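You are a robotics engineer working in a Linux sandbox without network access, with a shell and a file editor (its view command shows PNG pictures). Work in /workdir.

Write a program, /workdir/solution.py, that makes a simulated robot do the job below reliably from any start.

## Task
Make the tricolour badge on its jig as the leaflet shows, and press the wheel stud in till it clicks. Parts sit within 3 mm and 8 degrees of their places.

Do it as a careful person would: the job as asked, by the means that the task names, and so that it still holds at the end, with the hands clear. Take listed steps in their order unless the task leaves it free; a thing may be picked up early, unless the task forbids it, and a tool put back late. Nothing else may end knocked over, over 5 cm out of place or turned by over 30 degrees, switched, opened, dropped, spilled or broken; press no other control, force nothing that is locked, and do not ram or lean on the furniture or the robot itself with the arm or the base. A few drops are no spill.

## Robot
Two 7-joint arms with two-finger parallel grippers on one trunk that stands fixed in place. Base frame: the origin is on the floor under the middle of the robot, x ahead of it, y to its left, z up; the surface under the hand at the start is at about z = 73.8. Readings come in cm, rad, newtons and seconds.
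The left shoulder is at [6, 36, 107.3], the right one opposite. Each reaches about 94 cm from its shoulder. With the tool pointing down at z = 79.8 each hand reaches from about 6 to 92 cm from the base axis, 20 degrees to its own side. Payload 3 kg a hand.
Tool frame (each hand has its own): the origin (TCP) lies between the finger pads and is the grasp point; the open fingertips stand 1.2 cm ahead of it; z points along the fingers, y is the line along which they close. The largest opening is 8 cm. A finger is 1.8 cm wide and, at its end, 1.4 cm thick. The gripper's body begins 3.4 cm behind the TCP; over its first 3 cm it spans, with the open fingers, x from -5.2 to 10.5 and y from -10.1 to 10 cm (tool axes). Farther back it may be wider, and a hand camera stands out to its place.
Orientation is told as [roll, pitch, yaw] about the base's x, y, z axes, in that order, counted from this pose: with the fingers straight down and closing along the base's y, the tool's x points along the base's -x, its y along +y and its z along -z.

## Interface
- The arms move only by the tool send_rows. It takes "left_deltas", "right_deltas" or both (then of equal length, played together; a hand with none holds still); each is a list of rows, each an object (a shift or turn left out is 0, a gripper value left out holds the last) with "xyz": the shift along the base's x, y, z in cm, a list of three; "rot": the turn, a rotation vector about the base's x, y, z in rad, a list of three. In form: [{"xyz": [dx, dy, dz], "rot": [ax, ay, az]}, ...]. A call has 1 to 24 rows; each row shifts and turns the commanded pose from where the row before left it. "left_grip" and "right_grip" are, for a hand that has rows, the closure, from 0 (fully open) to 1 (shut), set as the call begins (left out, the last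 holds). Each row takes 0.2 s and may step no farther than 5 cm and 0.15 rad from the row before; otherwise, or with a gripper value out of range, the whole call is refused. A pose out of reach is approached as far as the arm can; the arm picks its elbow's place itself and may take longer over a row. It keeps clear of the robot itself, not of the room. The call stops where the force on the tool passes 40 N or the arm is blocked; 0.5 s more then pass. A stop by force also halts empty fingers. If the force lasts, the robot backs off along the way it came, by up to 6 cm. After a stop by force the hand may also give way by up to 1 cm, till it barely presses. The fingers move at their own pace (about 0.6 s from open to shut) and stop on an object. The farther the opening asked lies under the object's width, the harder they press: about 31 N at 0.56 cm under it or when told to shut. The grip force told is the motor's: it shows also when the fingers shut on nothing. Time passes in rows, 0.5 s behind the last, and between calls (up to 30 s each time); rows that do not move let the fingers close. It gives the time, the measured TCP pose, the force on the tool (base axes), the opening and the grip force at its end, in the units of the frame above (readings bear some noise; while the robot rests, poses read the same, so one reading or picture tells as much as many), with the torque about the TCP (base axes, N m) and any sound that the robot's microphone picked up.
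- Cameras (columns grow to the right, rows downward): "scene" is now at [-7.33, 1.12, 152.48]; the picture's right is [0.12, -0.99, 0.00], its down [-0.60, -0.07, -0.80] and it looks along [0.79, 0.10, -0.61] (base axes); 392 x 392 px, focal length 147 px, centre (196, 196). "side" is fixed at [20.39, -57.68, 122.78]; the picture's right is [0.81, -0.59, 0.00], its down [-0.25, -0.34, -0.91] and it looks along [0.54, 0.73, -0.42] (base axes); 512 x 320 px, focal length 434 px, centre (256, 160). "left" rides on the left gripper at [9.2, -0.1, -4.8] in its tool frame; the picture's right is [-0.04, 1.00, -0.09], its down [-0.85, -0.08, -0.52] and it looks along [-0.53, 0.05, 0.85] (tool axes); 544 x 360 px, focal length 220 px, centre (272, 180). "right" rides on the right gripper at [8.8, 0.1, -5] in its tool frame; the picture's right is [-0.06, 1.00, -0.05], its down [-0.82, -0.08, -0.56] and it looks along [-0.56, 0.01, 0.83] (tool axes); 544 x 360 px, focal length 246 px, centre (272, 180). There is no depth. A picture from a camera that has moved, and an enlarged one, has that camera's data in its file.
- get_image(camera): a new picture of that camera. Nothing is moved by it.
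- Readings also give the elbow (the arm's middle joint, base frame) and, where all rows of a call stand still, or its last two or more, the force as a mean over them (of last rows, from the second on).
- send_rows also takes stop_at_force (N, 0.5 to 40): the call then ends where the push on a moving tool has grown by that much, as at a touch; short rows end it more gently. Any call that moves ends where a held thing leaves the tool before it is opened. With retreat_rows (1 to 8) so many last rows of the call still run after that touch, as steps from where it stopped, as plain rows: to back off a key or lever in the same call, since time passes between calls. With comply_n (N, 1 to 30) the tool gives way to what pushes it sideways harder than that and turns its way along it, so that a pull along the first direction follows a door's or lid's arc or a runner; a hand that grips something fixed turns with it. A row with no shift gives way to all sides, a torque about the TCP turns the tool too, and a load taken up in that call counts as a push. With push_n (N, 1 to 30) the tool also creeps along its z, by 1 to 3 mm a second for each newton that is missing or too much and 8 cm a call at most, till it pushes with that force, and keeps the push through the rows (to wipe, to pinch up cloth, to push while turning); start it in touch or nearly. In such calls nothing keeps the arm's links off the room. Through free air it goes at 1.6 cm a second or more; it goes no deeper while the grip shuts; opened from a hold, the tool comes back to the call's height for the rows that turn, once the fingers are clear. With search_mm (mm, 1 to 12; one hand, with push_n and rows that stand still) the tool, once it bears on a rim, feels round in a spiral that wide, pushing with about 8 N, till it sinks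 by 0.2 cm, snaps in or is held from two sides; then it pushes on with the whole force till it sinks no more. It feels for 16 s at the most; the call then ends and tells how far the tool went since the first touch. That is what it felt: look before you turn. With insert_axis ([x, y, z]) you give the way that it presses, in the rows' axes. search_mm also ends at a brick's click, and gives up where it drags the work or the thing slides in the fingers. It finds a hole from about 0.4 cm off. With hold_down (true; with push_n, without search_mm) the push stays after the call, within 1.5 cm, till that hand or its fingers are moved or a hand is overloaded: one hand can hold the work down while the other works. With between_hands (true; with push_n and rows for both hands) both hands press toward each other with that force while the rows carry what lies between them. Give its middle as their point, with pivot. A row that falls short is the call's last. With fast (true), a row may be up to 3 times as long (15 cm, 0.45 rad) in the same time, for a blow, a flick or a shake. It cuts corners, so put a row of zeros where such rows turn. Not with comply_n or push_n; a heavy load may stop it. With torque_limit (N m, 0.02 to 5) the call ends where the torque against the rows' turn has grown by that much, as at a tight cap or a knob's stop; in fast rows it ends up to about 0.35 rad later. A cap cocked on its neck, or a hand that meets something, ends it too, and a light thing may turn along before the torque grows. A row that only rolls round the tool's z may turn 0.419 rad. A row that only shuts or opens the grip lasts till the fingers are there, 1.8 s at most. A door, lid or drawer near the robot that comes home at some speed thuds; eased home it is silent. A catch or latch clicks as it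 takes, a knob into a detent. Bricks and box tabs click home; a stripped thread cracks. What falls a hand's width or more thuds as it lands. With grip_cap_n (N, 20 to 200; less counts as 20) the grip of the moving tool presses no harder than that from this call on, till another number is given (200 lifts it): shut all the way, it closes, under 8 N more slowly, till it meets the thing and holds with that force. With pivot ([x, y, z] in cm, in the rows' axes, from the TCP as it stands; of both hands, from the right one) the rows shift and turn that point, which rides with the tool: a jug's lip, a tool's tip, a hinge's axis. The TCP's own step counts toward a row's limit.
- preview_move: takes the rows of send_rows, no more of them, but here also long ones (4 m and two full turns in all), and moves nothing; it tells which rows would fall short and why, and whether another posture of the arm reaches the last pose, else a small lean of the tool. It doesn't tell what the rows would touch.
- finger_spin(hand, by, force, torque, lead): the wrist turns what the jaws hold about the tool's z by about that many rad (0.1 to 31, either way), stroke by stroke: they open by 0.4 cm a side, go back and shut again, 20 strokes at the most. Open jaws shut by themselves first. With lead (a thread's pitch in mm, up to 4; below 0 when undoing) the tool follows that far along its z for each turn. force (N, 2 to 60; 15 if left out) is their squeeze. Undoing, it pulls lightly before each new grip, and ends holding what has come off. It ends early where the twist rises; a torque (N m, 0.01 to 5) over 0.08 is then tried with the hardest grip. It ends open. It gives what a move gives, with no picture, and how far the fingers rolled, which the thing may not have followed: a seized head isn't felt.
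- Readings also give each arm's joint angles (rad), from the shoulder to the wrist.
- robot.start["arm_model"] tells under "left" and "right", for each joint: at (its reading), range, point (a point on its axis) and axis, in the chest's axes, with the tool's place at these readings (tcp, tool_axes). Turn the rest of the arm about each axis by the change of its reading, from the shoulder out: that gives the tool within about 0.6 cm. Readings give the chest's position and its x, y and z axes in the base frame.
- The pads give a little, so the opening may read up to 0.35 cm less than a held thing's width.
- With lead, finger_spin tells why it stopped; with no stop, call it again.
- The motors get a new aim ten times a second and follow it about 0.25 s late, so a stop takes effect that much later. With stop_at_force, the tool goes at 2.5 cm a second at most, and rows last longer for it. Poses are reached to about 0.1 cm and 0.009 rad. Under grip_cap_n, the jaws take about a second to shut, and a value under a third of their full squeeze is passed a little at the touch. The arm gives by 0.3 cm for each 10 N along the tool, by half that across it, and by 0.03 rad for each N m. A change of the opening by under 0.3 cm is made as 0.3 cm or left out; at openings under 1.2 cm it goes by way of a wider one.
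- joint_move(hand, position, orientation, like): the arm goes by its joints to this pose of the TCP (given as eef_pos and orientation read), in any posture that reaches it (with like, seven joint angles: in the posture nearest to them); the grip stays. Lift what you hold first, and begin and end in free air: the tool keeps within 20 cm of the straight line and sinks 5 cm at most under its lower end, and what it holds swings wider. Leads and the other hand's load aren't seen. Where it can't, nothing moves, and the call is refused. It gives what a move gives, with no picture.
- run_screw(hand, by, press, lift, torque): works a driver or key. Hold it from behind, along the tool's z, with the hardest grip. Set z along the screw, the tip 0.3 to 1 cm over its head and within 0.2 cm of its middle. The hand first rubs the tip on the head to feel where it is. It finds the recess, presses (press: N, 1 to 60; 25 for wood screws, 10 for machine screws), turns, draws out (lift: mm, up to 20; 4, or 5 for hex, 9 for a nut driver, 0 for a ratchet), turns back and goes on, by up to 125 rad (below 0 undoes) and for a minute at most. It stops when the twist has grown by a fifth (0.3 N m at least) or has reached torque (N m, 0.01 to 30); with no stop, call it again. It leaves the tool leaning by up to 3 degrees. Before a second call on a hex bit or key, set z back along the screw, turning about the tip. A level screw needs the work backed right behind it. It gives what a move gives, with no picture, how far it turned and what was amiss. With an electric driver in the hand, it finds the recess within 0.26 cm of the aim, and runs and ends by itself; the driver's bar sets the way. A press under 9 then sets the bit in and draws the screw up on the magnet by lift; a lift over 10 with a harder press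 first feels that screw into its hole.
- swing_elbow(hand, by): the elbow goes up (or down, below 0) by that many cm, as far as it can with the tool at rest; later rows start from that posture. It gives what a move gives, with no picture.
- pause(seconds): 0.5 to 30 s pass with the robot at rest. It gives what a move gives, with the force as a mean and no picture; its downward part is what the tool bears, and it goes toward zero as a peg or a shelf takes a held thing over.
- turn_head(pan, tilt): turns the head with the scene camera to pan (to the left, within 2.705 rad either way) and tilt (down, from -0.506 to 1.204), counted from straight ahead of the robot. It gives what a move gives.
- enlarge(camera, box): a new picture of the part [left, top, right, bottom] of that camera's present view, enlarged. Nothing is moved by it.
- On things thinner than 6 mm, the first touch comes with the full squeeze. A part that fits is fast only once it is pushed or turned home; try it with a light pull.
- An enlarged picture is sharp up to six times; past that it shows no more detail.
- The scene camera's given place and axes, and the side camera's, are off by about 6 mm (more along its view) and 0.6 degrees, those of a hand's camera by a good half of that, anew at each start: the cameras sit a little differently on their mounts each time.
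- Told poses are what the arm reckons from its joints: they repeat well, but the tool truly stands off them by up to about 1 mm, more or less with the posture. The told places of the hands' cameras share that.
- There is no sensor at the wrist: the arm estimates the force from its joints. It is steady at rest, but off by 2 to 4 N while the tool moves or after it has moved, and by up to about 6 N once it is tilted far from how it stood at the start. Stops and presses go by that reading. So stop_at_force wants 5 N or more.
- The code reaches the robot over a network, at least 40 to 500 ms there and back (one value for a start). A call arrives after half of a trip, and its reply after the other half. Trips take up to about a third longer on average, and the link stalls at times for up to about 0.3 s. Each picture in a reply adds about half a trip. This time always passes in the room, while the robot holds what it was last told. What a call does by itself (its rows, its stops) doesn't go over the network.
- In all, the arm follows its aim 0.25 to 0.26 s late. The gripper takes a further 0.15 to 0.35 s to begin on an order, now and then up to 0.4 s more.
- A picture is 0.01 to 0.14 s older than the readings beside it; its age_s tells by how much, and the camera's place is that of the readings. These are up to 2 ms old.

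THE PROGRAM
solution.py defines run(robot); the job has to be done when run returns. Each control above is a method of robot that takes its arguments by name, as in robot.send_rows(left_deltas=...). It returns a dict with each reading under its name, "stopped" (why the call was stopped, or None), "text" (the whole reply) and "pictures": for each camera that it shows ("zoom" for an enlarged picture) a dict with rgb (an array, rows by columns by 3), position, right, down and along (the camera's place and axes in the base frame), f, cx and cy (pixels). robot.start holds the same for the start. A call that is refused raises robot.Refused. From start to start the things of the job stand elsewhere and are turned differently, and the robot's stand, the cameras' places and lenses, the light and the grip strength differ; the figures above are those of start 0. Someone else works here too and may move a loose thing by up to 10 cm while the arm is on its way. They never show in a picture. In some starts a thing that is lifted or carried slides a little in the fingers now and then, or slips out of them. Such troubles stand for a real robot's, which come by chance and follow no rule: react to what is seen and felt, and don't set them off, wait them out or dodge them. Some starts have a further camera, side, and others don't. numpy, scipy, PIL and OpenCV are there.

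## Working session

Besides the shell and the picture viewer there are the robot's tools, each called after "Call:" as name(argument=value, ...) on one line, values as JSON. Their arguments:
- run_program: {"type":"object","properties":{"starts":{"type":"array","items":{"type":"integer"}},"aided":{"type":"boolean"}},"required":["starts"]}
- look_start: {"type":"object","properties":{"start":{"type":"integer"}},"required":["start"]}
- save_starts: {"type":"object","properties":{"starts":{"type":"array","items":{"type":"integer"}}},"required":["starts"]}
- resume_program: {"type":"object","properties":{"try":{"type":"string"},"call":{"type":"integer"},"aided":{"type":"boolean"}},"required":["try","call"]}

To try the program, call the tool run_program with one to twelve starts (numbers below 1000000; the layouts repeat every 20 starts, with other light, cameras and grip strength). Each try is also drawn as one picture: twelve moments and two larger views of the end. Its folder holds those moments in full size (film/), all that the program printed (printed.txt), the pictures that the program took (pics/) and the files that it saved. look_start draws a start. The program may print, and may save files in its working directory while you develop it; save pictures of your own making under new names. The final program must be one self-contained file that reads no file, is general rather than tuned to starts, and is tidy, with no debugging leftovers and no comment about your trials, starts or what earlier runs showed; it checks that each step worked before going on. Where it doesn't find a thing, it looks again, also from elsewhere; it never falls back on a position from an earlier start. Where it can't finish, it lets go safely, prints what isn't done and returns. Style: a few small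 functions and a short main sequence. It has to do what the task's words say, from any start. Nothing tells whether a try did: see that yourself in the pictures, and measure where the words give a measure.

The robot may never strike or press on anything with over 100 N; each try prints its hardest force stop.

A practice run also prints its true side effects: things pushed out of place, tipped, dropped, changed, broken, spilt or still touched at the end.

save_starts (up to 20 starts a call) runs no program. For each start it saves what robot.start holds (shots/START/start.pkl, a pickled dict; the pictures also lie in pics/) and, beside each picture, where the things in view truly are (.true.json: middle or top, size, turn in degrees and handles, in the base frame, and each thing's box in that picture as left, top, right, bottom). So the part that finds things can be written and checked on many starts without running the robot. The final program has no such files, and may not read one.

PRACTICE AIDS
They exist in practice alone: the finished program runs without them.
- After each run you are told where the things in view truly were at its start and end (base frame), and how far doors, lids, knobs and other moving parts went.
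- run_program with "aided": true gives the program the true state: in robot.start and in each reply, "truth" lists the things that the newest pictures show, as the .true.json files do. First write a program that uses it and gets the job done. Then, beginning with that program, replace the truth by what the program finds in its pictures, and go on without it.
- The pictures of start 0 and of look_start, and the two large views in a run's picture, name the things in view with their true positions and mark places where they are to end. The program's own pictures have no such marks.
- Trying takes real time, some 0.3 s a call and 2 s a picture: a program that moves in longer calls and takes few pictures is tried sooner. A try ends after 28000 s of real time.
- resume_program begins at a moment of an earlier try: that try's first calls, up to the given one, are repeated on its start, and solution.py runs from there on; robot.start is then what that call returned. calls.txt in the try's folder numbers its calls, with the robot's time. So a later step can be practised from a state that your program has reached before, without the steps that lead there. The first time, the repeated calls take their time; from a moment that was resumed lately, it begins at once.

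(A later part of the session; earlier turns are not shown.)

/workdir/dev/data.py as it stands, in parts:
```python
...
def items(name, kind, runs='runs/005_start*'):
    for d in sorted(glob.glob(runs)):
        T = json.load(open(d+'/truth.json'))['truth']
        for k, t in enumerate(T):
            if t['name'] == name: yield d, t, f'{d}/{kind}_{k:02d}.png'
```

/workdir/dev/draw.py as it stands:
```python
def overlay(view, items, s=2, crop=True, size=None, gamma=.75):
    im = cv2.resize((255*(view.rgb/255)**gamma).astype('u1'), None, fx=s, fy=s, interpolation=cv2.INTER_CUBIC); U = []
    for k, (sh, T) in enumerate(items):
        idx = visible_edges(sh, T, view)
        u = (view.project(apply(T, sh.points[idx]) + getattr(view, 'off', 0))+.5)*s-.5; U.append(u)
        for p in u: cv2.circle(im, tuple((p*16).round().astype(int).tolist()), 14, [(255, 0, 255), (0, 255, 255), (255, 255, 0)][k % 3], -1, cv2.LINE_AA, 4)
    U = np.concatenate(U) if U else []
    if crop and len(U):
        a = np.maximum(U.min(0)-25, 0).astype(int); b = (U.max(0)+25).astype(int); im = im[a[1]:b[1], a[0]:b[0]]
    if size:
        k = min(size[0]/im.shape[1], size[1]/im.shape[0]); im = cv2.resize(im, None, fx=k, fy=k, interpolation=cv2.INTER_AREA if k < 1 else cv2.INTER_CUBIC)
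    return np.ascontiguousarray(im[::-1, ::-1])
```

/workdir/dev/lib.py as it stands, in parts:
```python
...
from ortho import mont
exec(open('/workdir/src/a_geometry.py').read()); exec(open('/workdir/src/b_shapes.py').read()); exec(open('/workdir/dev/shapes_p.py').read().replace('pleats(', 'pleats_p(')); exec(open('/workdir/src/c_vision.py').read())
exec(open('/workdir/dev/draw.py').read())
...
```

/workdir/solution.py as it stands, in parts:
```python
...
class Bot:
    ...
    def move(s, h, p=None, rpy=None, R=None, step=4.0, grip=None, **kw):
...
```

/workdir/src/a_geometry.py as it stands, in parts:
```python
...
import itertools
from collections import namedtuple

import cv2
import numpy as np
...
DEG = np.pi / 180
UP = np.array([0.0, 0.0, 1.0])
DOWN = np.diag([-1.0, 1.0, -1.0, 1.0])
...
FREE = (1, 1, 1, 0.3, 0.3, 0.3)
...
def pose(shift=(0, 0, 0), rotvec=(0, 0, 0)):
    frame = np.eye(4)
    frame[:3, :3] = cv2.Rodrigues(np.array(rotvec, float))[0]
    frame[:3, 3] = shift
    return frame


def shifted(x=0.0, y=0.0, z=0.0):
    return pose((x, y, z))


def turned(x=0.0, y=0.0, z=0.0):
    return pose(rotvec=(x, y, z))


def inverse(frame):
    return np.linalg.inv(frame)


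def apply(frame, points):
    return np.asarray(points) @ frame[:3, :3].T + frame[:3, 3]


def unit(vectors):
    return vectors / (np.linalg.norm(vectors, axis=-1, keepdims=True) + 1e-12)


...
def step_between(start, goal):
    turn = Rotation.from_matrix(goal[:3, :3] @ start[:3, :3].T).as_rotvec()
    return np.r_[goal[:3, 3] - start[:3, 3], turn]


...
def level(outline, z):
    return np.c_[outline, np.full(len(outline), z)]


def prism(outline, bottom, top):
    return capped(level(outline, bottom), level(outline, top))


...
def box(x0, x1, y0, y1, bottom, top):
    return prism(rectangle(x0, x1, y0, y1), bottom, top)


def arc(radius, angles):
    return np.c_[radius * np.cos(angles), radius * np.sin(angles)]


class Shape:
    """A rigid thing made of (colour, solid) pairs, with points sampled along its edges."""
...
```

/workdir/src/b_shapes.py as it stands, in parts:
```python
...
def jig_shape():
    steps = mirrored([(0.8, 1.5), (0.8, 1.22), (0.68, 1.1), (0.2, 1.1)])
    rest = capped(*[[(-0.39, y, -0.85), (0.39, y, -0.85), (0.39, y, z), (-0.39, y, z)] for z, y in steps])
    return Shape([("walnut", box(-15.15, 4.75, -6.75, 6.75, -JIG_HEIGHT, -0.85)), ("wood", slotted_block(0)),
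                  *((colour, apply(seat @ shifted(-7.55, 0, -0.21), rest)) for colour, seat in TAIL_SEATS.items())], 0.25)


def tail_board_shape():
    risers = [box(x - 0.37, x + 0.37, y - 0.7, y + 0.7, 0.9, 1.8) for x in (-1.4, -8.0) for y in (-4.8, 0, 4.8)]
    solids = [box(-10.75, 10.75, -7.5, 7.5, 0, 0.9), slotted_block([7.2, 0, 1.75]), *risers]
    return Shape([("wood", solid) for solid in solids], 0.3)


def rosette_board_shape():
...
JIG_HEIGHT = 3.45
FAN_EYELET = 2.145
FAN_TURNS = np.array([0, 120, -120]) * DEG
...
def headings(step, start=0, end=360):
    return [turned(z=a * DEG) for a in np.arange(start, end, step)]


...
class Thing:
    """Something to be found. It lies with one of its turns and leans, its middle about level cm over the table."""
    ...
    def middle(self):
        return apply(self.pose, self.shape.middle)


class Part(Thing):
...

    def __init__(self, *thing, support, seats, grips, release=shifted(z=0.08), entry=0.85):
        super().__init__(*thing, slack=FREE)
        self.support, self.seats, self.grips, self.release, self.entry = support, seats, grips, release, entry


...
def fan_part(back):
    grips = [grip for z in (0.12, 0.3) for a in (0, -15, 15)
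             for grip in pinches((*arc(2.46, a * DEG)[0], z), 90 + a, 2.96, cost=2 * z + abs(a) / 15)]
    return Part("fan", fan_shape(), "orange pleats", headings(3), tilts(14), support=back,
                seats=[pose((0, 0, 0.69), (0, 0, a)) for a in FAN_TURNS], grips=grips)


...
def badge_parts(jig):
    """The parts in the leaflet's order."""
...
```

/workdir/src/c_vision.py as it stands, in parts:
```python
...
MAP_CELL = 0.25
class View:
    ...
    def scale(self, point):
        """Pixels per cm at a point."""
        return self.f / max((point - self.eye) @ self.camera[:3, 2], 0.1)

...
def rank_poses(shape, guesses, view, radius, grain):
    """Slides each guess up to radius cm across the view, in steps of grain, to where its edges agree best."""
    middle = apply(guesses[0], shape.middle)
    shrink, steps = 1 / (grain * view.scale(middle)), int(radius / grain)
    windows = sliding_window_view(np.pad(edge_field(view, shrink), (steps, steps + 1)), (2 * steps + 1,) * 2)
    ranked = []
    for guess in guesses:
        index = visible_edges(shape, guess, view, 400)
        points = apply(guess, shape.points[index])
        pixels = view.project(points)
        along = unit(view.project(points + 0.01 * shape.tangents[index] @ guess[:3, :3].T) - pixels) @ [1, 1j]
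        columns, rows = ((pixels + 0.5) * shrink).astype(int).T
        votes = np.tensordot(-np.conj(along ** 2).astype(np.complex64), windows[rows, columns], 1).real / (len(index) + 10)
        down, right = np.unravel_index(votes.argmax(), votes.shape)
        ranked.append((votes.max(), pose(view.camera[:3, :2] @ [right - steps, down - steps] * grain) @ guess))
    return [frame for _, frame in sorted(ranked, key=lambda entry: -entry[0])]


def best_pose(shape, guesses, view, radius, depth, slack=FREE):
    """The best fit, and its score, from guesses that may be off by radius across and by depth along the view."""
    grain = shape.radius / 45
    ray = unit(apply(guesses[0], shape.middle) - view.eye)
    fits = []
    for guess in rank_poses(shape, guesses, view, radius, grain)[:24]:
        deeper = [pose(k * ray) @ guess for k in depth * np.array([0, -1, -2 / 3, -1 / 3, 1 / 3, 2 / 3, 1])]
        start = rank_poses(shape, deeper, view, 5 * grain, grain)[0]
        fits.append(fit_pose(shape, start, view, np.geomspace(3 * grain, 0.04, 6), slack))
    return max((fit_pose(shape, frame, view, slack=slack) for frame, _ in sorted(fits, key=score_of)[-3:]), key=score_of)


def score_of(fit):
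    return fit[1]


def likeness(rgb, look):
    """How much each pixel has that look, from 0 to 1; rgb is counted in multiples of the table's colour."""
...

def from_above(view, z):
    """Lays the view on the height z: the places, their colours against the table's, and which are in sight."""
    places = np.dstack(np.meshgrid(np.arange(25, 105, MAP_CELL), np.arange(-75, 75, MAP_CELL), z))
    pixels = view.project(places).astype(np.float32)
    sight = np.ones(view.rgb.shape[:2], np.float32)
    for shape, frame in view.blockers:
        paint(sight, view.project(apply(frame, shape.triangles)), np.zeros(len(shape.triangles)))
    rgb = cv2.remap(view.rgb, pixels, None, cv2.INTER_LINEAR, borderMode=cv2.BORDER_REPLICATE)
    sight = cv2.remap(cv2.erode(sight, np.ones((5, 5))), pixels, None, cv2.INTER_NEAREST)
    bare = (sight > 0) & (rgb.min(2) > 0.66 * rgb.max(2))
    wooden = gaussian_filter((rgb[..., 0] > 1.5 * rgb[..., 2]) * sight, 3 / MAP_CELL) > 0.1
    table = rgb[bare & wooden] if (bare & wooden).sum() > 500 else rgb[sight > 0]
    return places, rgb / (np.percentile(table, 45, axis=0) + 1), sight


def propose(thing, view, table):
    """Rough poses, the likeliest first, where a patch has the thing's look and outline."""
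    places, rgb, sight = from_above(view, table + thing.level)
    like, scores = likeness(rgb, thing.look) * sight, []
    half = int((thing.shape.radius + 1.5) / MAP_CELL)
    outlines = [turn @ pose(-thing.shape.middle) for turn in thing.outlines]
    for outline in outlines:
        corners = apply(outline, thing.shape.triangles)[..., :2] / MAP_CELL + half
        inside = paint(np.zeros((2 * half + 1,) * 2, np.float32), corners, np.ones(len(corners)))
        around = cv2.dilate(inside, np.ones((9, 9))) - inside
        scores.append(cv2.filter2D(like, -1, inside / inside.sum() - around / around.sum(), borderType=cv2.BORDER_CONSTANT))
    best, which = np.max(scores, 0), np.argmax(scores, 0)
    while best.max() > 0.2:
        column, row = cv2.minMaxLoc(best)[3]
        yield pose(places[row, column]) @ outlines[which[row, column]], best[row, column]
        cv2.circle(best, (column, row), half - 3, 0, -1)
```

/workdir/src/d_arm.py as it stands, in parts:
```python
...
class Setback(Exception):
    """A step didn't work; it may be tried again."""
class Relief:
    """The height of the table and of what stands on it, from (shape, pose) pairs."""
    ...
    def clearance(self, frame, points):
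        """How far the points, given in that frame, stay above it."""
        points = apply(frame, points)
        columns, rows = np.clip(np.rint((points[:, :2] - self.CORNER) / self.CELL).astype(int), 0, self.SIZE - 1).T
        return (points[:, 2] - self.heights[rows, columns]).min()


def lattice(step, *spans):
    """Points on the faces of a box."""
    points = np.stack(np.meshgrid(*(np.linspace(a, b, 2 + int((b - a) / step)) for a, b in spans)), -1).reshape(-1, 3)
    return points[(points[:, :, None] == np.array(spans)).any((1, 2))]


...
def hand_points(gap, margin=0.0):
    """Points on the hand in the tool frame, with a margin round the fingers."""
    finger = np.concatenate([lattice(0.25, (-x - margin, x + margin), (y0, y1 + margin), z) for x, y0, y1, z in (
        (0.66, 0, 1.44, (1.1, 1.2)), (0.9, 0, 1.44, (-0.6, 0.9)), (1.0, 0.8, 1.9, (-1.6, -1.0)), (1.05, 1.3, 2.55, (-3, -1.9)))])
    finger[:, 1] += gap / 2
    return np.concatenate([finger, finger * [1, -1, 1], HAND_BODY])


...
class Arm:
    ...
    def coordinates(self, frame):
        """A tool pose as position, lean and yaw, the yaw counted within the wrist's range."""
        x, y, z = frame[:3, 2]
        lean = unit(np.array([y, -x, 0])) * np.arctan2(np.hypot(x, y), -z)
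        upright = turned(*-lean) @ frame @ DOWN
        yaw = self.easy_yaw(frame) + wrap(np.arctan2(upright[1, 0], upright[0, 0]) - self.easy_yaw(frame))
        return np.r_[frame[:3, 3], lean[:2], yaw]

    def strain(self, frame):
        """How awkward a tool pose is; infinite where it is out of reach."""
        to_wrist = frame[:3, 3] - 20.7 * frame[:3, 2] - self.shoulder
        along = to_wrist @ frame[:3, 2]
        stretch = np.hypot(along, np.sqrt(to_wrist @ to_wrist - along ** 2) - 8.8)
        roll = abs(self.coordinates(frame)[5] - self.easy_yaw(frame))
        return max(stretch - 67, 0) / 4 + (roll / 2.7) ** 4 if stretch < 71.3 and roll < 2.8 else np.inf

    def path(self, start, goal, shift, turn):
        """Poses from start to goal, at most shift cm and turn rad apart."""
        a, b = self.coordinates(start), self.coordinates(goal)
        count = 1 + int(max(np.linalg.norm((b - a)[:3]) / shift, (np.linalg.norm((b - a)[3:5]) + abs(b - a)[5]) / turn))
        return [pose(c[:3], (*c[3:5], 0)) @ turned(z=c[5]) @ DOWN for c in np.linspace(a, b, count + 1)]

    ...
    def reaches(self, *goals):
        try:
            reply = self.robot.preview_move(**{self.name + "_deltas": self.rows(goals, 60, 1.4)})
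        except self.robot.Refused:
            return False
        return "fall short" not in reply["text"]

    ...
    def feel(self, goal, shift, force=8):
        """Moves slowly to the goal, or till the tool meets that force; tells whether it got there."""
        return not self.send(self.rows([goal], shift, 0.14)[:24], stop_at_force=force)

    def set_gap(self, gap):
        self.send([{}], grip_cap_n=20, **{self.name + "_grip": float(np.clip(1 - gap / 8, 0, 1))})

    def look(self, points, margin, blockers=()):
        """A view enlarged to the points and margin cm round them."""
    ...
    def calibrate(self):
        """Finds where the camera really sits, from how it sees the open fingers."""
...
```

```bash
cd /workdir && python - <<'EOF'
s = open('/workdir/src/c_vision.py').read()
s = s.replace('''    grain = shape.radius / 45
    ray = unit(apply(guesses[0], shape.middle) - view.eye)
''', '''    middle = apply(guesses[0], shape.middle)
    ray, grain = unit(middle - view.eye), min(shape.radius / 45, 3.5 / view.scale(middle))
''')
s = s.replace('''def score_of(fit):''', '''def follow(shape, guess, attitudes, view, radius, slack=FREE):
    """The shape's pose near the guess, turned like it or like one of the attitudes; None if it isn't there."""
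    frame, score = best_pose(shape, [guess], view, radius, radius, slack)
    if score < 0.55:
        guesses = [pose(apply(guess, shape.middle)) @ attitude @ pose(-shape.middle) for attitude in attitudes]
        frame, score = max((frame, score), best_pose(shape, guesses, view, radius, 1.3 * radius, slack), key=score_of)
    return frame if score > 0.44 else None


def score_of(fit):''')
open('/workdir/src/c_vision.py','w').write(s)
EOF
cat > src/e_bench.py <<'EOF'
# ---------------------------------------------------------------- what stands where


class Bench:
    """The two arms, and what is known about the things on the table."""

    def __init__(self, robot):
        self.arms = [Arm(robot, name) for name in ("left", "right")]
        self.table = 73.8
        self.jig = Thing("jig", jig_shape(), "walnut", headings(3))
        self.boards = [Thing("tail board", tail_board_shape(), "wood", headings(3), level=0.9),
                       Thing("rosette board", rosette_board_shape(), "wood", headings(3), level=1.5)]
        self.parts = badge_parts(self.jig)
        self.scenery = []
        self.on_jig = {self.jig: np.eye(4)}

    def loose(self, but=None):
        return [(part.shape, part.pose) for part in self.parts
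                if part is not but and part.pose is not None and part not in self.on_jig]

    def relief(self, but=None):
        fixtures = [(thing.shape, thing.pose) for thing in (self.jig, *self.boards) if thing.pose is not None]
        return Relief(self.table, self.scenery + fixtures + self.loose(but))

    def seats(self, part):
        return [self.jig.pose @ self.on_jig[part.support] @ seat for seat in part.seats]

    def note(self, thing, frame):
        """Keeps a pose that was seen, if any, and tells whether there was one."""
        if frame is None:
            return False
        if thing is self.jig:
            self.table = frame[2, 3] - JIG_HEIGHT
        if thing in self.boards:
            frame[2, 3] = self.table
        if thing is self.parts[-1]:
            frame = frame @ turned(z=np.arctan2(-frame[2, 1], -frame[2, 0]))
        thing.pose = frame
        return True

    def join(self, part):
        """From now on the part counts as a piece of the jig."""
        self.on_jig[part] = offset = inverse(self.jig.pose) @ part.pose
        self.jig.shape = Shape(self.jig.shape.solids + [(c, apply(offset, solid)) for c, solid in part.shape.solids])


def travel(bench, arm, goal, part=None, held=None):
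    """Takes the hand, and the part that it holds, to the goal over all that stands between."""
    give_way(bench, arm)
    relief, points = bench.relief(part), hand_points(round(arm.gap, 1), 1.0)
    if part:
        load = apply(held, part.shape.points[::5])
        points = np.concatenate([points, load + unit(load - load.mean(0)) * [1, 1, 0]])
    start = arm.tool
    needed = max(p[2, 3] - relief.clearance(p, points) for p in arm.path(start, goal, 0.7, 0.06))
    top = max(needed + (1.2 if part else 3.0), min(start[2, 3], goal[2, 3]))
    corners = [raised(end, top - end[2, 3]) for end in (start, goal) if top > end[2, 3] + 0.2]
    arm.move(*corners, goal, shift=2.5 if part else 4.0)


def give_way(bench, busy=None):
    """Parks every arm but the busy one."""
    for arm in bench.arms:
        if arm is not busy and distance(arm.tool, arm.home) > 3:
            arm.move(raised(arm.tool, max(bench.table + 16 - arm.tool[2, 3], 0)), arm.home, shift=4.5)


def look_out(bench, focus, yaw=0.0):
    """Takes the nearer hand above a place on the table; returns it and its wide view."""
    place = pose((*focus[:2], bench.table), (0, 0, yaw))
    goal = place @ shifted(-9, 0, 26) @ DOWN
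    arm = min(bench.arms, key=lambda arm: np.linalg.norm(goal[:3, 3] - arm.shoulder))
    give_way(bench, arm)
    arm.move(raised(arm.tool, max(bench.table + 16 - arm.tool[2, 3], 0)), goal, shift=4.5)
    return arm, arm.look(apply(place, level(arc(24, np.arange(8) * 45 * DEG), 0)), 0, bench.scenery)


def measure(bench, arm, thing, guess, radius):
    """Looks closely for a thing within that radius of a guess."""
    view = arm.look(apply(guess, thing.shape.vertices), radius)
    return follow(thing.shape, guess, thing.attitudes, view, radius, thing.slack)


def spot(bench, arm, wide, thing, least):
    """Looks closely at the patches of a wide view that are at least that much like the thing."""
    others = bench.loose(thing) + [(part.shape, bench.jig.pose @ offset) for part, offset in list(bench.on_jig.items())[1:]]
    for guess in itertools.islice(propose(thing, wide, others, bench.table, least), 3):
        if bench.note(thing, measure(bench, arm, thing, guess, 1.8)):
            return True
    return False


def find(bench, thing):
    """Looks for a thing where it was, then from more and more places. Returns the view that shows it."""
    centre = np.array([66.0, 1.0]) if bench.jig.pose is None else bench.jig.middle()[:2]
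    places = [centre + step for step in ((0, 0), (0, 20), (0, -20), (-16, 0), (-8, 36), (-8, -36))]
    if thing.pose is not None:
        places.insert(0, thing.middle()[:2])
    for yaw, focus in itertools.product((0, 0.6), places):
        arm, wide = look_out(bench, focus, -yaw * np.sign(focus[1]))
        near = focus is places[0] and thing.pose is not None
        if near and bench.note(thing, measure(bench, arm, thing, thing.pose, 3)) or spot(bench, arm, wide, thing, 0.2):
            return wide
    raise Setback(f"the {thing.name} is nowhere to be seen")


def leaflet_in(wide, bench):
    """The leaning leaflet as an obstacle, found by its white foot behind the jig."""
    foot = Thing("leaflet", Shape([("white", box(0, 2, -21, 21, 0, 1))]), "white", headings(2, -22, 23), level=0.3)
    slabs = [("white", box(0.53 * z - 0.2, 19.3, -21.5, 21.5, z, z + 0.5)) for z in np.arange(0, 26.5, 0.5)]
    near = [guess for guess in propose(foot, wide, [], bench.table, 0.15) if distance(guess, bench.jig.pose) < 28]
    return [(Shape(slabs, 9), raised(guess, 0.2)) for guess in near[:1]]


def trays_in(wide, bench):
    """Large blue patches as obstacles."""
    places, rgb, sight = from_above(wide, [], bench.table)
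    patches = cv2.findContours((likeness(rgb, "teal") * sight > 0.5).astype(np.uint8), cv2.RETR_EXTERNAL, cv2.CHAIN_APPROX_SIMPLE)[0]
    hulls = [cv2.convexHull(patch)[:, 0] for patch in patches if cv2.contourArea(patch) * MAP_CELL ** 2 > 50]
    return [(Shape([("teal", prism(places[hull[:, 1], hull[:, 0], :2], 0, 11))], 9), shifted(z=bench.table)) for hull in hulls]


def survey(bench):
    """Calibrates the cameras, then finds the jig and what lies on either side of it."""
    for arm in bench.arms:
        arm.calibrate()
    bench.scenery += leaflet_in(find(bench, bench.jig), bench)
    for side in (-19, 19):
        arm, wide = look_out(bench, bench.jig.middle() + [0, side, 0])
        bench.scenery += trays_in(wide, bench)
        beyond = Shape([("table", box(-30, 40, *sorted((0.2 * side, -4 * side)), -2, -1.9))], 9)
        wide.blockers.append((beyond, pose(bench.jig.middle())))
        for thing in bench.boards + bench.parts:
            if thing.pose is None:
                spot(bench, arm, wide, thing, 0.33)


EOF
cat > src/f_job.py <<'EOF'
# ---------------------------------------------------------------- planning

SPARE = 1.0  # by how much the fingers are opened wider than a part
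Plan = namedtuple("Plan", "cost arm grip goal")


def crowding(relief, part, start, grip):
    """How tight it is round the fingers at a grip; infinite if the hand would meet something."""
    tool = raised(start @ grip.frame, np.clip(-relief.clearance(start, part.shape.vertices), 0, 0.1))
    tight = [relief.clearance(tool, hand_points(grip.width + SPARE, margin)) < 0 for margin in (0.1, 0.4, 0.8)]
    return np.inf if tight[0] else 2.0 * tight[1] + 0.5 * tight[2]


def plans(bench, relief, part, start, goals):
    """Ways to take a part from its start to one of the goals, the easiest first."""
    found = []
    for grip in part.grips:
        pick, cost = start @ grip.frame, grip.cost + crowding(relief, part, start, grip)
        for arm in bench.arms:
            if cost + arm.strain(pick) == np.inf:
                continue
            efforts = [arm.strain(goal @ grip.frame) + 0.2 * abs(arm.coordinates(goal @ grip.frame)[5] - arm.coordinates(pick)[5])
                       for goal in goals]
            for k in np.argsort(efforts):
                if efforts[k] < np.inf and relief.clearance(goals[k] @ grip.frame, hand_points(grip.width + 0.3)) > -0.03:
                    found.append(Plan(cost + arm.strain(pick) + efforts[k], arm, grip, goals[k]))
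                    break
    return sorted(found, key=lambda plan: plan.cost)


def reachable_plan(bench, part, goals):
    for plan in plans(bench, bench.relief(part), part, part.pose, goals)[:12]:
        give_way(bench, plan.arm)
        pick, place = part.pose @ plan.grip.frame, plan.goal @ plan.grip.frame
        if plan.arm.reaches(raised(pick, 7), pick, raised(place, 5), place):
            return plan
    return None


def rest_poses(bench, part):
    """Ways to lay a part on a free spot in front of the jig."""
    relief, ground = bench.relief(part), lattice(0.5, (-7, 7), (-7, 7), (0, 0.1))
    spots = [pose((bench.jig.middle()[0] - x, y, bench.table)) for x in (20, 24) for y in (0, -8, 8, -16, 16, -24, 24)]
    spot = max(spots, key=lambda spot: min(relief.clearance(spot, ground), -0.1))
    lying = part.attitudes[0] @ pose(-part.shape.middle)
    lying = raised(lying, 0.1 - apply(lying, part.shape.vertices)[:, 2].min())
    return [spot @ turn @ lying for turn in headings(30)]


def detour_plan(bench, part):
    """A way to lay the part down where it can be taken afresh and brought to its seat."""
    relief, goals = bench.relief(part), [seat @ part.release for seat in bench.seats(part)]
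    onward = [(rest, plan.cost) for rest in rest_poses(bench, part) for plan in plans(bench, relief, part, rest, goals)[:1]]
    return reachable_plan(bench, part, [rest for rest, _ in sorted(onward, key=score_of)[:4]])


# ---------------------------------------------------------------- handling


def pick(bench, part, plan):
    """Checks from close by that the part is still there, and grips it."""
    arm, grip, planned = plan.arm, plan.grip, part.pose
    travel(bench, arm, raised(planned @ grip.frame, 5))
    arm.set_gap(grip.width + SPARE)
    if not bench.note(part, measure(bench, arm, part, planned, 1.0)):
        raise Setback("it isn't where it was")
    tool = part.pose @ grip.frame
    if distance(planned, part.pose) > 1 or arm.strain(tool) + crowding(bench.relief(part), part, part.pose, grip) == np.inf:
        raise Setback("it needs another grip")
    way_out = unit(UP - tool[2, 1] * tool[:3, 1])
    arm.move(pose(3 * way_out) @ tool, shift=1.5)
    if not arm.feel(tool, 0.4) and distance(arm.tool, tool) > 0.3:
        raise Setback("the fingers met something")
    arm.set_gap(0)
    if abs(arm.gap - grip.width) > 0.45:
        raise Setback("the fingers didn't get it")
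    held = inverse(arm.tool) @ part.pose
    arm.move(pose(1.5 * way_out) @ arm.tool, shift=0.6)
    return held


def check_hold(arm, part, held):
    """The part's pose in the tool frame, as the camera sees it now."""
    guess = arm.tool @ held
    swung = [arm.tool @ turned(y=a * DEG) @ held for a in range(-60, 61, 4)]
    seen = follow(part.shape, guess, [pose(-frame[:3, 3]) @ frame for frame in swung],
                  arm.look(apply(guess, part.shape.vertices), 0.6), 1.0)
    if seen is None:
        raise Setback("it isn't in the fingers")
    return inverse(arm.tool) @ seen


def check_jig(bench, arm, blockers=()):
    view = arm.look(apply(bench.jig.pose, box(-5, 4, -4, 4, 0, 2).reshape(-1, 3)), 0, blockers)
    if not bench.note(bench.jig, follow(bench.jig.shape, bench.jig.pose, bench.jig.attitudes, view, 1.0, (1, 1, 1, 0.005, 0.005, 0.3))):
        raise Setback("the jig isn't where it was")
    return view


def line_up(bench, arm, part, held, goal):
    """Brings the held part just above its goal, which is given in the jig's frame, measuring both as it nears."""
    def tool_at(height):
        return raised(bench.jig.pose @ goal @ inverse(held), height)

    eye_height = (tool_at(0) @ arm.mount)[2, 3] - bench.seats(part)[0][2, 3]
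    travel(bench, arm, tool_at(max(2.5, 5.5 - eye_height)), part, held)
    for _ in range(5):
        held = check_hold(arm, part, held)
        if (arm.tool @ arm.mount)[2, 3] > bench.seats(part)[0][2, 3] + 4:
            check_jig(bench, arm, [(part.shape, arm.tool @ held)])
        if part.apart(arm.tool @ held, tool_at(part.entry + 0.3) @ held) < 0.25:
            arm.move(tool_at(part.entry - 0.1), shift=0.3)
            return held
        arm.move(tool_at(part.entry + 1.0), tool_at(part.entry + 0.3), shift=1.0)
    raise Setback("it keeps shifting")


def insert(bench, arm, part, held, goal):
    """Lowers the held part onto its pin or into its hole, till the camera shows it there."""
    goal = inverse(bench.jig.pose) @ goal
    for _ in range(3):
        held = line_up(bench, arm, part, held, goal)
        arm.feel(bench.jig.pose @ goal @ inverse(held), 0.12)
        held = check_hold(arm, part, held)
        part.pose = arm.tool @ held
        if part.apart(part.pose, bench.jig.pose @ goal) < 0.25:
            return
    raise Setback("it doesn't go in")


def lay_down(bench, arm, part, held, goal):
    travel(bench, arm, raised(goal @ inverse(held), 2), part, held)
    held = check_hold(arm, part, held)
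    arm.feel(goal @ inverse(held), 0.2)
    part.pose = arm.tool @ held


def let_go(arm):
    arm.set_gap(arm.gap + 0.6)
    arm.move(raised(arm.tool, 1.2), raised(arm.tool, 5), shift=0.8)


def on_seat(bench, part):
    """Whether the part lies on its seat; the stud may still stand proud of it."""
    for seat in bench.seats(part):
        x, y, z = apply(inverse(seat) @ part.pose, part.anchor) - part.anchor
        turn = step_between(seat, part.pose)[3:] / DEG
        if part is bench.parts[-1]:
            return np.hypot(x, y) < 0.4 and z < 1.7 and part.pose[2, 2] > np.cos(10 * DEG)
        if np.hypot(x, y) < 0.2 and abs(z) < 0.15 and np.hypot(*turn[:2]) < 3 and abs(turn[2]) < 8:
            return True
    return False


def move_part(bench, part):
    """Takes a part to its seat, or else to a spot from which that can be done, and looks at how it lies."""
    direct = reachable_plan(bench, part, [seat @ part.release for seat in bench.free_seats(part)])
    plan = direct or detour_plan(bench, part)
    if not plan:
        raise Setback("no hand can get at it")
    held = pick(bench, part, plan)
    (insert if direct else lay_down)(bench, plan.arm, part, held, plan.goal)
    let_go(plan.arm)
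    inspect(bench, plan.arm, part, direct)


def inspect(bench, arm, part, on_jig):
    eye = (arm.tool @ arm.mount)[2, 3]
    if eye < part.pose[2, 3] + 6:
        arm.move(raised(arm.tool, part.pose[2, 3] + 7 - eye))
    if on_jig:
        check_jig(bench, arm, [(part.shape, part.pose)])
    guess = part.pose @ inverse(part.release) if on_jig else part.pose
    if not bench.note(part, measure(bench, arm, part, guess, 1.0)):
        raise Setback("it isn't where it was put")


def install(bench, part):
    lost = part.pose is None
    for _ in range(8):
        try:
            if lost:
                find(bench, part)
            lost = False
            if not on_seat(bench, part):
                move_part(bench, part)
            if on_seat(bench, part):
                return
        except Setback as setback:
            print(f"{part.name}: {setback}; trying again")
            lost = True
            for arm in bench.arms:
                if distance(arm.tool, arm.home) > 3:
                    let_go(arm)
    raise Setback(f"the {part.name} isn't in its place")


def press(bench, stud):
    """Presses the stud with the shut fingertips till it clicks."""
    for force in (28, 34, 38):
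        tools = [pose(apply(stud.pose, (0, 0, 0.8))) @ turn @ DOWN @ shifted(z=-1.2) for turn in headings(30)]
        relief = bench.relief(stud)
        arm, tool = min(((arm, tool) for arm in bench.arms for tool in tools if relief.clearance(tool, hand_points(0)) > 0.5),
                        key=lambda option: option[0].strain(option[1]))
        travel(bench, arm, raised(tool, 3))
        arm.set_gap(0)
        arm.move(raised(tool, 0.4), shift=1.0)
        arm.feel(raised(tool, bench.seats(stud)[0][2, 3] - stud.pose[2, 3] - 1.3), 0.15, force)
        clicked = "click" in arm.reading["text"]
        arm.move(raised(tool, 4), shift=1.0)
        inspect(bench, arm, stud, True)
        if clicked and stud.pose[2, 3] < bench.seats(stud)[0][2, 3] + 0.2:
            return
    raise Setback("the stud hasn't clicked in")


def run(robot):
    bench = Bench(robot)
    try:
        survey(bench)
        for part in bench.parts[:-1]:
            install(bench, part)
            bench.join(part)
        install(bench, bench.parts[-1])
        press(bench, bench.parts[-1])
        print("The badge is made and its stud has clicked in.")
    except Setback as setback:
        print(f"Not done: {setback}.")
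    give_way(bench)
EOF
python - <<'EOF'
import re
def sub(f, a, b):
    s = open(f).read(); assert a in s, (f, a); open(f, 'w').write(s.replace(a, b))
sub('src/a_geometry.py', 'def inverse(frame):', '''def raised(frame, height):
    return shifted(z=height) @ frame


def distance(a, b):
    return np.linalg.norm(a[:3, 3] - b[:3, 3])


def inverse(frame):''')
sub('src/a_geometry.py', 'from collections import namedtuple\n', 'from collections import namedtuple\nfrom functools import lru_cache\n')
sub('src/c_vision.py', 'def from_above(view, z):', 'def from_above(view, others, z):')
sub('src/c_vision.py', '    for shape, frame in view.blockers:\n', '    for shape, frame in view.blockers + others:\n')
sub('src/c_vision.py', 'def propose(thing, view, table):', 'def propose(thing, view, others, table, least):')
sub('src/c_vision.py', 'from_above(view, table + thing.level)', 'from_above(view, others, table + thing.level)')
sub('src/c_vision.py', 'best.max() > 0.2:', 'best.max() > least:')
sub('src/c_vision.py', ' @ outlines[which[row, column]], best[row, column]', ' @ outlines[which[row, column]]')
sub('src/b_shapes.py', '''release=shifted(z=0.08), entry=0.85):''', '''anchor=(0, 0, 0), release=shifted(z=0.08), entry=0.85):''')
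sub('src/b_shapes.py', '''        self.support, self.seats, self.grips, self.release, self.entry = support, seats, grips, release, entry
''', '''        self.support, self.seats, self.grips = support, seats, grips
        self.anchor, self.release, self.entry = anchor, release, entry

    def apart(self, a, b):
        """How far two poses of the part are from each other, where it is most."""
        return np.linalg.norm(apply(a - b, self.shape.vertices), axis=1).max()
''')
sub('src/b_shapes.py', 'for a in FAN_TURNS], grips=grips)', 'for a in FAN_TURNS], grips=grips, anchor=(FAN_EYELET, 0, 0))')
sub('src/e_bench.py', '''    def note(self''', '''    def free_seats(self, part):
        taken = [self.jig.pose @ offset for other, offset in self.on_jig.items() if other.name == part.name]
        return [seat for seat in self.seats(part) if all(part.apart(seat, frame) > 2 for frame in taken)]

    def note(self''')
sub('src/f_job.py', 'seat @ part.release for seat in bench.seats(part)', 'seat @ part.release for seat in bench.free_seats(part)')
sub('src/f_job.py', '    for seat in bench.seats(part):', '    for seat in bench.free_seats(part):')
EOF
cat > dev/debug.py <<'EOF'


# ---- development hooks
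import pickle as _pk, time as _tm, traceback as _tb, sys as _sys
np.set_printoptions(suppress=True, linewidth=200, precision=2)
_S = dict(n=0, log=[], t0=_tm.time(), scores=[], truth={})
def _p(T):
    return f"{T[:3,3]} tilt {np.arccos(np.clip(abs(T[2,2]),0,1))/DEG:.1f}{'' if T[2,2]>0 else 'v'} yaw {np.arctan2(T[1,0],T[0,0])/DEG:.1f}"
def _wrap(name, after=None, before=None, owner=None):
    f = getattr(owner, name) if owner else globals()[name]
    def g(*a, **k):
        if before: before(*a, **k)
        r = f(*a, **k)
        if after: after(r, *a, **k)
        return r
    setattr(owner, name, g) if owner else globals().__setitem__(name, g)
_wrap('best_pose', lambda r, *a, **k: _S['scores'].append(r))
def _follow(r, shape, guess, attitudes, view, *a, **k):
    _S['n'] += 1; fits = _S['scores']; T = max(fits, key=score_of)[0] if r is None else r; b = _S['bench']
    name = next((t.name for t in [b.jig, *b.boards, *b.parts] if t.shape is shape), '?')
    who = [f.name for f in _tb.extract_stack() if f.name not in ('g', '_follow', 'measure')][-2:]
    print(f"  #{_S['n']:03d} {'/'.join(who)} {name}: {np.array([f[1] for f in fits])} {'NONE ' if r is None else ''}{_p(T)} d {step_between(guess, T)[:3]}")
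    try: cv2.imwrite(f"o{_S['n']:03d}.jpg", overlay(view, [(shape, T)], s=1.5, crop=False)[..., ::-1])
    except Exception as e: print('overlay', e)
    _S['log'].append(dict(n=_S['n'], name=name, who=who, guess=guess, T=T, cam=view.camera, call=_S.get('pic'), scores=[f[1] for f in fits], args=a, tool=view.blockers[0][1], gap=_S.get('gap'),
                          extra=[(next((t.name for t in b.parts if t.shape is s), '?'), f) for s, f in view.blockers[1:]], on_jig=[(p.name, o) for p, o in b.on_jig.items()]))
_wrap('follow', _follow, lambda *a, **k: _S['scores'].clear())
def _send(r, arm, rows, **k):
    d = arm.reading; h = arm.name
    snd = [l for l in d['text'].split('\n') if any(w in l.lower() for w in ('sound', 'click', 'thud', 'heard'))]
    if r or k or snd: print(f"     [{_S['calls']}] t={d['time']} {h} {len(rows)} rows {k} -> {np.array(d[h+'_eef_pos'])} F {d[h+'_ft_force']} gap {arm.gap} {'STOP '+r[:110] if r else ''} {snd or ''}")
_wrap('send', _send, owner=Arm)
_wrap('look', lambda r, arm, *a, **k: _S.update(gap=arm.gap, pic=_S['calls']), owner=Arm)
_wrap('feel', lambda r, arm, goal, *a, **k: print('     feel error', step_between(goal, arm.tool)*[1,1,1,57,57,57]), owner=Arm)
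_wrap('calibrate', lambda r, arm, *a: print('calibrated', arm.name, round(_S['scores'][-1][1], 2), arm.correction[:3, 3]), owner=Arm)
_wrap('__init__', lambda r, b, *a: _S.update(bench=b), owner=Bench)
def _plan(r, bench, part, goals, *a):
    if r: print(f"PLAN [{_S['calls']}] {part.name} {r.arm.name} cost {r.cost:.2f} grip {r.grip.frame[:3,3]} w {r.grip.width} c {r.grip.cost:.2f} pick {r.arm.coordinates(part.pose @ r.grip.frame)} place {r.arm.coordinates(r.goal @ r.grip.frame)} real {_tm.time()-_S['t0']:.0f}")
    else: print('PLAN none', part.name)
_wrap('reachable_plan', _plan)
def _seat(r, bench, part):
    seat = min(bench.seats(part), key=lambda s: part.apart(s, part.pose))
    if distance(seat, part.pose) < 3: print(f"SEAT {part.name} {r} {apply(inverse(seat) @ part.pose, part.anchor) - part.anchor} {step_between(seat, part.pose)[3:]/DEG}")
_wrap('on_seat', _seat)
_wrap('leaflet_in', lambda r, *a: print('leaflet', [_p(f) for s, f in r]))
class _Robot:
    def __init__(s, r): s._r = r; _S['calls'] = 0
    def __getattr__(s, n):
        f = getattr(s._r, n)
        if n in ('start', 'Refused'): return f
        def g(**k):
            _S['calls'] += 1; r = f(**k)
            if n == 'preview_move' and 'fall short' in r['text']: print('     preview', r['text'][:200])
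            return r
        return g
_run = run
def run(robot):
    robot = _Robot(robot)
    try: _run(robot)
    except Exception: _tb.print_exc(file=_sys.stdout); raise
    finally: _pk.dump(_S['log'], open('log.pkl', 'wb'))
    b = _S['bench']; print('real', round(_tm.time()-_S['t0']), 'cpu', round(_tm.process_time()))
    if b.jig.pose is not None:
        h = b.relief().heights; cv2.imwrite('relief.png', np.clip((h - b.table)*45, 0, 255).astype('u1').T[::-1, ::-1])
EOF
cat > build.sh <<'EOF'
#!/bin/sh
# usage: build.sh [dev]
cd /workdir; cat src/*.py > solution.py
if [ "$1" = dev ]; then (echo; cat dev/draw.py dev/debug.py) >> solution.py; fi
python -c "import solution"
EOF
chmod +x build.sh; ./build.sh dev; wc -l src/*
```

```text
  160 src/a_geometry.py
  193 src/b_shapes.py
  241 src/c_vision.py
  150 src/d_arm.py
  141 src/e_bench.py
  229 src/f_job.py
 1114 total
```

Call:
run_program(starts=[21], aided=true)

```text
start 21: the program ran to its end; ended at 250 s after 202 calls; force stops 0; side effects: none; picture: runs/006_start21/film.png
truly, at the start (base frame, cm): badge back middle [75.0, 15.2, 76.5], turned -134.0 degrees; badge tail middle [59.7, 17.3, 76.6], turned -98.0 degrees; badge tail middle [61.0, 22.5, 76.6], turned -93.0 degrees; badge tail middle [60.8, 27.1, 76.6], turned 75.0 degrees; pleated fan middle [58.0, -11.2, 76.8], turned -96.0 degrees; pleated fan middle [64.8, -11.8, 76.8], turned -96.0 degrees; pleated fan middle [71.5, -12.5, 76.8], turned -96.0 degrees; large rosette middle [53.5, -23.9, 76.1], turned -59.0 degrees; small rosette middle [65.4, -21.6, 76.6], turned 120.0 degrees; wheel stud middle [70.0, -28.0, 75.4], turned 159.0 degrees; rosette board middle [64.4, -16.6, 76.5], turned -96.0 degrees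; tail board middle [65.1, 21.4, 75.5], turned -97.0 degrees; badge jig middle [64.0, 3.0, 76.8], turned -103.0 degrees; white t-shirt middle [66.6, -54.8, 78.5], its own corners (two of the hem, then the upper outer ends) [[67.0, -48.6, 75.2], [67.0, -54.9, 75.2], [56.9, -58.0, 75.1], [74.7, -50.5, 75.1]], the middle of its top edge [65.6, -63.8, 75.4], 19% lying open; laundry tray middle [66.0, -54.6, 77.4], turned -94.0 degrees
truly, at the end (base frame, cm): badge back middle [68.5, 2.0, 78.4], turned -103.0 degrees; badge tail middle [59.7, 17.3, 76.6], turned -98.0 degrees; badge tail middle [61.2, 3.7, 78.5], turned -103.0 degrees; badge tail middle [61.1, 0.6, 78.5], turned -89.0 degrees; pleated fan middle [58.0, -11.2, 76.8], turned -96.0 degrees; pleated fan middle [64.8, -11.8, 76.8], turned -96.0 degrees; pleated fan middle [71.5, -12.5, 76.8], turned -96.0 degrees; large rosette middle [53.5, -23.9, 76.1], turned -59.0 degrees; small rosette middle [65.4, -21.6, 76.6], turned 120.0 degrees; wheel stud middle [70.0, -28.0, 75.4], turned 159.0 degrees; white t-shirt middle [66.6, -54.8, 78.5], its own corners (two of the hem, then the upper outer ends) [[67.0, -48.6, 75.2], [67.0, -54.9, 75.2], [56.9, -58.0, 75.1], [74.7, -50.5, 75.1]], the middle of its top edge [65.6, -63.8, 75.4], 19% lying open; laundry tray middle [66.0, -54.6, 77.4], turned -94.0 degrees; tail board middle [65.1, 21.4, 75.5], turned -97.0 degrees; rosette board middle [64.4, -16.6, 76.5], turned -96.0 degrees
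8.1 left 1 rows {'grip_cap_n': 20, 'left_grip': 0.55} -> [61.17  3.64 84.89] F [0.6, 0.8, 1.6] gap 3.59  
  #068 install/find white tail: [0.77] [65.49  2.44 78.7 ] tilt 5.1 yaw -14.1 d [-0.13 -0.12  0.2 ]
SEAT white tail False [-0.21 -0.12  0.41] [ 5.04 -1.58  0.06]
PLAN none white tail
PLAN none white tail
white tail: no hand can get at it; trying again
     [175] t=214.3 left 1 rows {'grip_cap_n': 20, 'left_grip': 0.47625000000000006} -> [ 52.06   3.74 100.53] F [-0.4, 1.0, 0.3] gap 4.22  
  #069 install/find white tail: [0.78] [65.49  2.45 78.68] tilt 5.8 yaw -14.2 d [ 0.    0.01 -0.02]
SEAT white tail False [-0.21 -0.12  0.39] [ 5.62 -1.9   0.02]
PLAN none white tail
PLAN none white tail
white tail: no hand can get at it; trying again
     [180] t=220.3 left 1 rows {'grip_cap_n': 20, 'left_grip': 0.3975000000000001} -> [ 51.96   3.54 100.54] F [-0.5, 0.1, 0.4] gap 4.81  
  #070 install/find white tail: [0.77] [65.48  2.44 78.67] tilt 5.9 yaw -14.2 d [-0.01 -0.01 -0.01]
SEAT white tail False [-0.22 -0.13  0.39] [ 5.71 -2.    0.  ]
PLAN none white tail
PLAN none white tail
white tail: no hand can get at it; trying again
     [185] t=226.2 left 1 rows {'grip_cap_n': 20, 'left_grip': 0.3237500000000001} -> [ 51.93   3.5  100.51] F [-1.6, 0.3, 0.6] gap 5.4  
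  #071 install/find white tail: [0.76] [65.48  2.43 78.69] tilt 5.5 yaw -14.2 d [ 0.01 -0.    0.02]
SEAT white tail False [-0.21 -0.13  0.4 ] [ 5.35 -1.8   0.01]
PLAN none white tail
PLAN none white tail
white tail: no hand can get at it; trying again
     [190] t=232.2 left 1 rows {'grip_cap_n': 20, 'left_grip': 0.25} -> [ 51.89   3.57 100.55] F [0.2, 2.1, 0.4] gap 5.99  
  #072 install/find white tail: [0.77] [65.47  2.45 78.69] tilt 5.1 yaw -14.1 d [-0.02  0.02  0.  ]
SEAT white tail False [-0.23 -0.12  0.41] [ 5.01 -1.73  0.06]
PLAN none white tail
PLAN none white tail
white tail: no hand can get at it; trying again
     [195] t=238.3 left 1 rows {'grip_cap_n': 20, 'left_grip': 0.17625000000000002} -> [ 51.91   3.57 100.61] F [-0.9, 0.0, 0.4] gap 6.59  
  #073 install/find white tail: [0.77] [65.48  2.44 78.68] tilt 5.5 yaw -14.2 d [ 0.01 -0.01 -0.01]
SEAT white tail False [-0.22 -0.13  0.39] [ 5.37 -1.92  0.02]
PLAN none white tail
PLAN none white tail
white tail: no hand can get at it; trying again
     [200] t=244.4 left 1 rows {'grip_cap_n': 20, 'left_grip': 0.10125000000000006} -> [ 51.95   3.54 100.6 ] F [-0.5, 1.0, 0.6] gap 7.22  
Not done: the white tail isn't in its place.
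real 230 cpu 27
```

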